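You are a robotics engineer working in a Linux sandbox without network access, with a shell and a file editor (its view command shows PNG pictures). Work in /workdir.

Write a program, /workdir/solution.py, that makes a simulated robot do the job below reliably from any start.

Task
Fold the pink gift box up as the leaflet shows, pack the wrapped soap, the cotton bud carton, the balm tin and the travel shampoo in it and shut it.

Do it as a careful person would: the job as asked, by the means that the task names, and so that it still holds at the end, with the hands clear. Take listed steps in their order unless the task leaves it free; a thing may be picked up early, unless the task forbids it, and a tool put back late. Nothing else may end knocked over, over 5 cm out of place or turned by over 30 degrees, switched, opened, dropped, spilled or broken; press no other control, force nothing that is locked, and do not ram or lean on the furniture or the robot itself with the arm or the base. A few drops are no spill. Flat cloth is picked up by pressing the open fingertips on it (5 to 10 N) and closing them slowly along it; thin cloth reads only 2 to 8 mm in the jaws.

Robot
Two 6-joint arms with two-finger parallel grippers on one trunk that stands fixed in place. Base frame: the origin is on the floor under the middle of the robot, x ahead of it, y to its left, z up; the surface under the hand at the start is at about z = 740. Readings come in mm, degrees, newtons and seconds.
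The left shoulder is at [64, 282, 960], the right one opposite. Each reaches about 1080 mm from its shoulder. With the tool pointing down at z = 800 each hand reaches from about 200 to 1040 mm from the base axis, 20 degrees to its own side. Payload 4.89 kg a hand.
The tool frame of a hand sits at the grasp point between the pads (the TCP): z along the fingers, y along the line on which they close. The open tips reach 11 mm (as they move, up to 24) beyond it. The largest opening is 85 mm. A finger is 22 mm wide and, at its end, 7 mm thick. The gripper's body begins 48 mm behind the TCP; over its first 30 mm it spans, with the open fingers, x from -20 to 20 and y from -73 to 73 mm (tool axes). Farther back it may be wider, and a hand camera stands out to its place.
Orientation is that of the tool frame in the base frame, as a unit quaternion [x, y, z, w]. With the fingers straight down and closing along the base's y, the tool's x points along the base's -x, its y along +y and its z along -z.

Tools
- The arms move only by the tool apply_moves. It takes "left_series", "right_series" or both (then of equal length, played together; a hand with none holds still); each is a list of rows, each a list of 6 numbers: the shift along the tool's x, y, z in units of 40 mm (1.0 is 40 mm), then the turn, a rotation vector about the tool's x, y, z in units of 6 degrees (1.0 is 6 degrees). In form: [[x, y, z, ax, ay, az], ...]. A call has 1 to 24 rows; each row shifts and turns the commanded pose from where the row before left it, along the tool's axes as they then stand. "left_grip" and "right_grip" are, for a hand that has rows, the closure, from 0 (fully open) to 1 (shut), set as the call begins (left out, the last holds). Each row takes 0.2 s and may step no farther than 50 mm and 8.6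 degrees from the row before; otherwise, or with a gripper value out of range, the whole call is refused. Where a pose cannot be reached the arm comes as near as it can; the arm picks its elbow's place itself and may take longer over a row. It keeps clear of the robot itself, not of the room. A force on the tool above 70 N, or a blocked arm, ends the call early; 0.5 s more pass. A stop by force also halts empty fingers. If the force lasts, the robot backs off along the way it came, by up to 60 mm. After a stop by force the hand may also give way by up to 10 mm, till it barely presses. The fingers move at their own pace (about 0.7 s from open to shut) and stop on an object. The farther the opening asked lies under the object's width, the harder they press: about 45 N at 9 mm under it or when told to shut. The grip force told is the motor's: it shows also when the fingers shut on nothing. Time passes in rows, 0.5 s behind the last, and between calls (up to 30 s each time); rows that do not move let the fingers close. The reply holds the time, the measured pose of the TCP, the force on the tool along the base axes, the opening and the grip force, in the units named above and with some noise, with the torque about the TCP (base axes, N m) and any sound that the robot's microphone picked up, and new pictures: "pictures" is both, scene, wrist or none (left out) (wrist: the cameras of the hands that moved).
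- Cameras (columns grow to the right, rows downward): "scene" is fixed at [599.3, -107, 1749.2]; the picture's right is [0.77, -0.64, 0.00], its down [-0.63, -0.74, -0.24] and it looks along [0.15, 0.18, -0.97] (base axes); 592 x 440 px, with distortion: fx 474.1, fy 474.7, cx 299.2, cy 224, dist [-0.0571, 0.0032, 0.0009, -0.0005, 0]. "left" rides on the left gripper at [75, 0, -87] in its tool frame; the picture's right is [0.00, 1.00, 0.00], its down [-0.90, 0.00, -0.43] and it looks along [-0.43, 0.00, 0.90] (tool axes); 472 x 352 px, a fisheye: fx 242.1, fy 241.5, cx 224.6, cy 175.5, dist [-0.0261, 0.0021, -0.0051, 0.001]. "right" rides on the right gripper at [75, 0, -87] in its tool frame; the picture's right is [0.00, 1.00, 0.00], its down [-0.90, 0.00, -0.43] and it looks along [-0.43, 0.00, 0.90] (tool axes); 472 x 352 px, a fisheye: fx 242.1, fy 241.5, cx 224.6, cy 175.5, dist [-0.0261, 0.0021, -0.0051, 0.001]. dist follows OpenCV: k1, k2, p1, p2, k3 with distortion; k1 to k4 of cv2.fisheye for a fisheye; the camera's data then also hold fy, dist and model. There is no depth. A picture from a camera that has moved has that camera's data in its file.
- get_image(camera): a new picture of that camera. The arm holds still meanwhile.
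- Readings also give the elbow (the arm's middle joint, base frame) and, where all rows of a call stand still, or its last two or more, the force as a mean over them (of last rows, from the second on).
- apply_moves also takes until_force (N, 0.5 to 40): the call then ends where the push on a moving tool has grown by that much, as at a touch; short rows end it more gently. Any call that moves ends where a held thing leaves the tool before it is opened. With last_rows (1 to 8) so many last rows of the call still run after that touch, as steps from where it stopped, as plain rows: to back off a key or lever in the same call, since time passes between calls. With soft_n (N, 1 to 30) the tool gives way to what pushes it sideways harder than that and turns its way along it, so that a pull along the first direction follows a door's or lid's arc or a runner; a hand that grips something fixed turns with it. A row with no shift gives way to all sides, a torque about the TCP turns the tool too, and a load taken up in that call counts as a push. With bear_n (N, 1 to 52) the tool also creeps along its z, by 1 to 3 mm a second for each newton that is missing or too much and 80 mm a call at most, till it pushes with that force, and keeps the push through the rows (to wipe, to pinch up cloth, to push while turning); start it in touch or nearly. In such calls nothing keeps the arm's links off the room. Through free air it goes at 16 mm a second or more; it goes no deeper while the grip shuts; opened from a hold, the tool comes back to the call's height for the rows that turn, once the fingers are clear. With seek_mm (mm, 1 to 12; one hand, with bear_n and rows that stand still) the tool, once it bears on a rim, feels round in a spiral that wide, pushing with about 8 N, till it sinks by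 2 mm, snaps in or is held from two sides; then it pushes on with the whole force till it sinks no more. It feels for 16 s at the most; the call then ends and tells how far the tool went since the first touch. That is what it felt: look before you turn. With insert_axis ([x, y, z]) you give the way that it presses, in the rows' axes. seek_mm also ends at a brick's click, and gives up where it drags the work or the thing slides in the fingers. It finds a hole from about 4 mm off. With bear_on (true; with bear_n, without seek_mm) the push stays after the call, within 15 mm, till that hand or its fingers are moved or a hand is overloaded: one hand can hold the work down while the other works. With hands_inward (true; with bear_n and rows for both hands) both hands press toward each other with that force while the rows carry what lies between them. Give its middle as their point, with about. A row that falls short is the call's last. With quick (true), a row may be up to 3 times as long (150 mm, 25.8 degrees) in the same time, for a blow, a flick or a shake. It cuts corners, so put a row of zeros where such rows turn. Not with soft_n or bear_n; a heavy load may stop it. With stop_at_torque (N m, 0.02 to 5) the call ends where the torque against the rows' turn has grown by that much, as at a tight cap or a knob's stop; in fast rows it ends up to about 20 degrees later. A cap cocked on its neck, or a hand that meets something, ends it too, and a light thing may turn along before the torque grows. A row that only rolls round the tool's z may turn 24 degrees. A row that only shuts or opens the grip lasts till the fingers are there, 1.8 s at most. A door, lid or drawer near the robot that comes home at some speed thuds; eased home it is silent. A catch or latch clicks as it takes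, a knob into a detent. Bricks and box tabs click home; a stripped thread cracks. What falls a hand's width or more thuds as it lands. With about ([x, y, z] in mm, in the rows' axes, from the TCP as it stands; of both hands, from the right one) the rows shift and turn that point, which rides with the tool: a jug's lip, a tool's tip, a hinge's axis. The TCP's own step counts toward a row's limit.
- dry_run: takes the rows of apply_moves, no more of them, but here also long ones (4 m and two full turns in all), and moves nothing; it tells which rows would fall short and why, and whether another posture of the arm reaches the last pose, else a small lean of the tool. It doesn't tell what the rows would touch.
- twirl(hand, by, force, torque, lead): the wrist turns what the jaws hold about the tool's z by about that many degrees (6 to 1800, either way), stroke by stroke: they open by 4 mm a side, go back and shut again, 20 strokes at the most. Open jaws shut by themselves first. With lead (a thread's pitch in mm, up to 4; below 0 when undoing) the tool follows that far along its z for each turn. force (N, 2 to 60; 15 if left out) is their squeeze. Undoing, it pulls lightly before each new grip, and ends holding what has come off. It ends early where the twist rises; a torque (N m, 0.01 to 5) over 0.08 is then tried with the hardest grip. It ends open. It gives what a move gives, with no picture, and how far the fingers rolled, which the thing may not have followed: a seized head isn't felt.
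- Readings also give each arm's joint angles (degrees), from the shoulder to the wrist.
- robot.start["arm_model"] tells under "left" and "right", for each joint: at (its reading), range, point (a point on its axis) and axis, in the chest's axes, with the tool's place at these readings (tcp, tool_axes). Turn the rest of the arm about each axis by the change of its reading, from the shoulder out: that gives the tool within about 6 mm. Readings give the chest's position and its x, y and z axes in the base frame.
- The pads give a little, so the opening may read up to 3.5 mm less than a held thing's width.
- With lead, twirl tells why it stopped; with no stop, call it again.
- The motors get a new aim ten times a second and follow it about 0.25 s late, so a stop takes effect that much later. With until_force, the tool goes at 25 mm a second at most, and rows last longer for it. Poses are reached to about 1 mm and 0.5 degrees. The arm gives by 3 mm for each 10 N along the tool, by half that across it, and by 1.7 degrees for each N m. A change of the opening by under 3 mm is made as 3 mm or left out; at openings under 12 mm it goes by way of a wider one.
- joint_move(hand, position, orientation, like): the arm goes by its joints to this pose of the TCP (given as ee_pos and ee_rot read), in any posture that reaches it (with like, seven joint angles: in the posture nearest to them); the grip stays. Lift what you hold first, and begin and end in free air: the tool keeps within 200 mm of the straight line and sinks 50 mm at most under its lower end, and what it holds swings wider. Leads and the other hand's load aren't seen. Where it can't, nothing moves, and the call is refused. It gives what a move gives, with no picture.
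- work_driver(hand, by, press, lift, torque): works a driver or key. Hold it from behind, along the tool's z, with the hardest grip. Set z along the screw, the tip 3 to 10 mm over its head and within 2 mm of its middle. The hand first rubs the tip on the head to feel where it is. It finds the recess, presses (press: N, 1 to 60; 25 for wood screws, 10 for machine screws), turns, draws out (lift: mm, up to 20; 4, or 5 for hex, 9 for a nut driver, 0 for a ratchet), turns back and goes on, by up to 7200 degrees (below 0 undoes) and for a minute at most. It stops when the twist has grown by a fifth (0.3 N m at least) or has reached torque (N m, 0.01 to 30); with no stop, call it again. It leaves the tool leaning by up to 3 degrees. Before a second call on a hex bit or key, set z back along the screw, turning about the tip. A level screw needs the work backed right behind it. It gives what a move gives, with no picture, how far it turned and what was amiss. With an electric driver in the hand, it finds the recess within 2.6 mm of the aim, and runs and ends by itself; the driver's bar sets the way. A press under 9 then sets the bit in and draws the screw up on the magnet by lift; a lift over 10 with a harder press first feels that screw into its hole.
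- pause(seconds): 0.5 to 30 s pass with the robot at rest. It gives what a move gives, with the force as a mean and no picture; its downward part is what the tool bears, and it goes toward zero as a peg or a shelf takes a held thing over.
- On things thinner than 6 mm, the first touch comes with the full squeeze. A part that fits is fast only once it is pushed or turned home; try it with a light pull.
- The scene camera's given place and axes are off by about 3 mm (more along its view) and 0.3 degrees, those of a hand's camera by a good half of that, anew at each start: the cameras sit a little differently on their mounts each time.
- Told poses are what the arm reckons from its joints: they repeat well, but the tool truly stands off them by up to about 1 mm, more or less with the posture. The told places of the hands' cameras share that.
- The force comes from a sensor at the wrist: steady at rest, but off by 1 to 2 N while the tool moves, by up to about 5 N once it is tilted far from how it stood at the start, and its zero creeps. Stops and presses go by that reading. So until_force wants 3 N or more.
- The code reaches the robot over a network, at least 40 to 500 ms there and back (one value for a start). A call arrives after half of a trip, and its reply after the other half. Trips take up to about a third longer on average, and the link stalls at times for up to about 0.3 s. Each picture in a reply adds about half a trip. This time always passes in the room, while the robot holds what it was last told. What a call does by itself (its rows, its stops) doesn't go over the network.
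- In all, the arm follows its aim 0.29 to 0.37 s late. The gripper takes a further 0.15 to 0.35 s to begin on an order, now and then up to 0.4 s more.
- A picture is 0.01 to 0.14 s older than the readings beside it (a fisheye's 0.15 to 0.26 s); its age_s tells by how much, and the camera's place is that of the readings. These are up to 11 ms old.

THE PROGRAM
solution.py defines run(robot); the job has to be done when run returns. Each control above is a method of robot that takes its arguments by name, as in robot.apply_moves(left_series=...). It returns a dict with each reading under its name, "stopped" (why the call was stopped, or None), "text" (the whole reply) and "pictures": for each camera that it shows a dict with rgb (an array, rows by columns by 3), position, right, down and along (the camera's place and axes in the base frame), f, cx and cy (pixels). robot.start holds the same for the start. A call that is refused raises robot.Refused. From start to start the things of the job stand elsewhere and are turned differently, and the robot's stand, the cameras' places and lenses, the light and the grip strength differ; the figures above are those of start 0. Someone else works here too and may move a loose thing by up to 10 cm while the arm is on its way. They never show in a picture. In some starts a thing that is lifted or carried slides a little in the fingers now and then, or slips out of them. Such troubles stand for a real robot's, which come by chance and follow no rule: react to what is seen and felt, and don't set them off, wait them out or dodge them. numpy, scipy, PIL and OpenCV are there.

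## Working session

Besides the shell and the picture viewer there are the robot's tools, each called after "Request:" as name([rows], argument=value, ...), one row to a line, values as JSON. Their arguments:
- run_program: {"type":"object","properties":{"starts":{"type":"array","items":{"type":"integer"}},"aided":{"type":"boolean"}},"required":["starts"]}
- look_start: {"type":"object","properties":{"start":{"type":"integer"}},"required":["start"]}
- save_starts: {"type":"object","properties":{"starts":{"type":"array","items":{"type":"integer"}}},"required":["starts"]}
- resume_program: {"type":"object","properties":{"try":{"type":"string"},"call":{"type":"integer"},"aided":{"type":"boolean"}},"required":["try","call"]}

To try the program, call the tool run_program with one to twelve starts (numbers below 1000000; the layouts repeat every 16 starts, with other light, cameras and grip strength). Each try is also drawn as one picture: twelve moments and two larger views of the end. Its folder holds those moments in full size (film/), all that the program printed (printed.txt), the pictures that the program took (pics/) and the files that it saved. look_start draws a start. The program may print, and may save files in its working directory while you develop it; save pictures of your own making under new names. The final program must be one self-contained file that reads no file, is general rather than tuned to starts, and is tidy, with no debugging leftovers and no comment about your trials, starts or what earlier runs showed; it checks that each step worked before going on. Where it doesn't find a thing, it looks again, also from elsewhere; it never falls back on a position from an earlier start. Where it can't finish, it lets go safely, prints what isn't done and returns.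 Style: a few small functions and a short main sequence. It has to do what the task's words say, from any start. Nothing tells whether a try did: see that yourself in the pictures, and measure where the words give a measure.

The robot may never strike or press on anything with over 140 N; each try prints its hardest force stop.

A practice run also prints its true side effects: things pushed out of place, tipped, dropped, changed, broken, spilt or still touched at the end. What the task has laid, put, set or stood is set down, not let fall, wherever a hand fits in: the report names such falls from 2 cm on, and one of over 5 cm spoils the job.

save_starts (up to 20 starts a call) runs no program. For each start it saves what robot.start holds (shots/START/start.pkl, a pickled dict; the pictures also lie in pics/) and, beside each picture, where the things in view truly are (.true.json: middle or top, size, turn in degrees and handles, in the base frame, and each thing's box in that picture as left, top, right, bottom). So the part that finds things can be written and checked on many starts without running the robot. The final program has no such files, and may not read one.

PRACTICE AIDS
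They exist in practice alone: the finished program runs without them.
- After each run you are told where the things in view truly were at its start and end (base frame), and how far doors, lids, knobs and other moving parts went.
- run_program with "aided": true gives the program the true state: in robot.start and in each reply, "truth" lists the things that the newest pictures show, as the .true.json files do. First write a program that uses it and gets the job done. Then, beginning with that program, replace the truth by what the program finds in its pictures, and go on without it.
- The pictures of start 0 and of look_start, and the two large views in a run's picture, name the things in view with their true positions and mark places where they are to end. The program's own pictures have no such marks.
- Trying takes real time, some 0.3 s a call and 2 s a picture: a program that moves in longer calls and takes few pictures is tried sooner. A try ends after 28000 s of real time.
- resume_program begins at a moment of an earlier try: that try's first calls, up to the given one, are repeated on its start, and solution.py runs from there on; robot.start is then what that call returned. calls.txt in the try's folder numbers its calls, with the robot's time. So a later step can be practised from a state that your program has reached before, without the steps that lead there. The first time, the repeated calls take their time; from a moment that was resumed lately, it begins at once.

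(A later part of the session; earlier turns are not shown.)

View /workdir/mont_046.png

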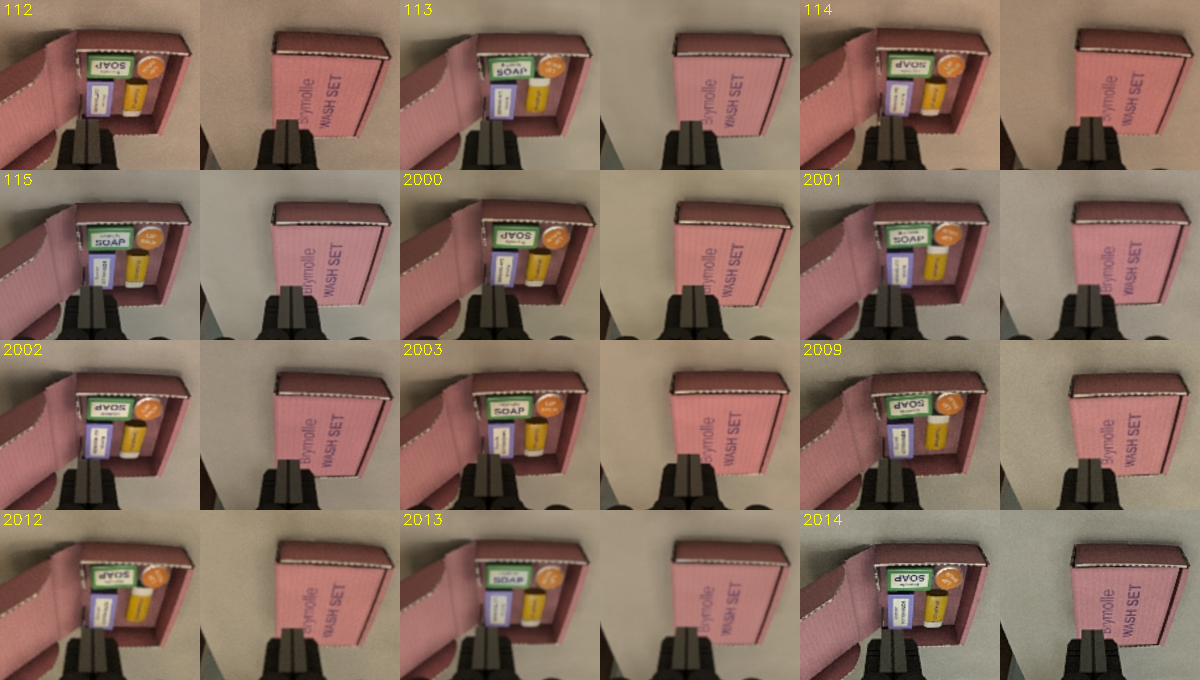

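```bash
cd /workdir && for d in runs/045_* runs/046_*; do cmp -s $d/solution.py solution.py || echo differs $d; done; echo "start numbers used twice among the final tries:"; for d in runs/045_* runs/046_*; do s=${d##*_}; [ $(ls -d runs/*_$s | wc -l) -gt 1 ] && echo $s; done; echo "leftovers:"; grep -nEi "open\(|pickle|truth|imwrite|imread|trial|debug|start ?[0-9]|TODO" solution.py; echo "prints:"; grep -n "print(" solution.py; cat runs/045_*/printed.txt runs/046_*/printed.txt | sed -E 's/stopped in row [0-9]+ \([a-z]+ hand\): //' | sort | uniq -c
```

```text
start numbers used twice among the final tries:
leftovers:
prints:
1025:            print('Looking again:', reason)
1122:        print('The box is folded, packed and shut.')
1124:        print(f'Stopped: {reason}. Not done:', ', '.join(to_do))
      1 Looking again: the card slipped off the finger
      2 Looking again: the cotton bud carton is no longer where it was
      3 Looking again: the held thing left the tool; the commanded pose is now the measured one
      3 Looking again: the wrapped soap is no longer where it was
     24 The box is folded, packed and shut.
```

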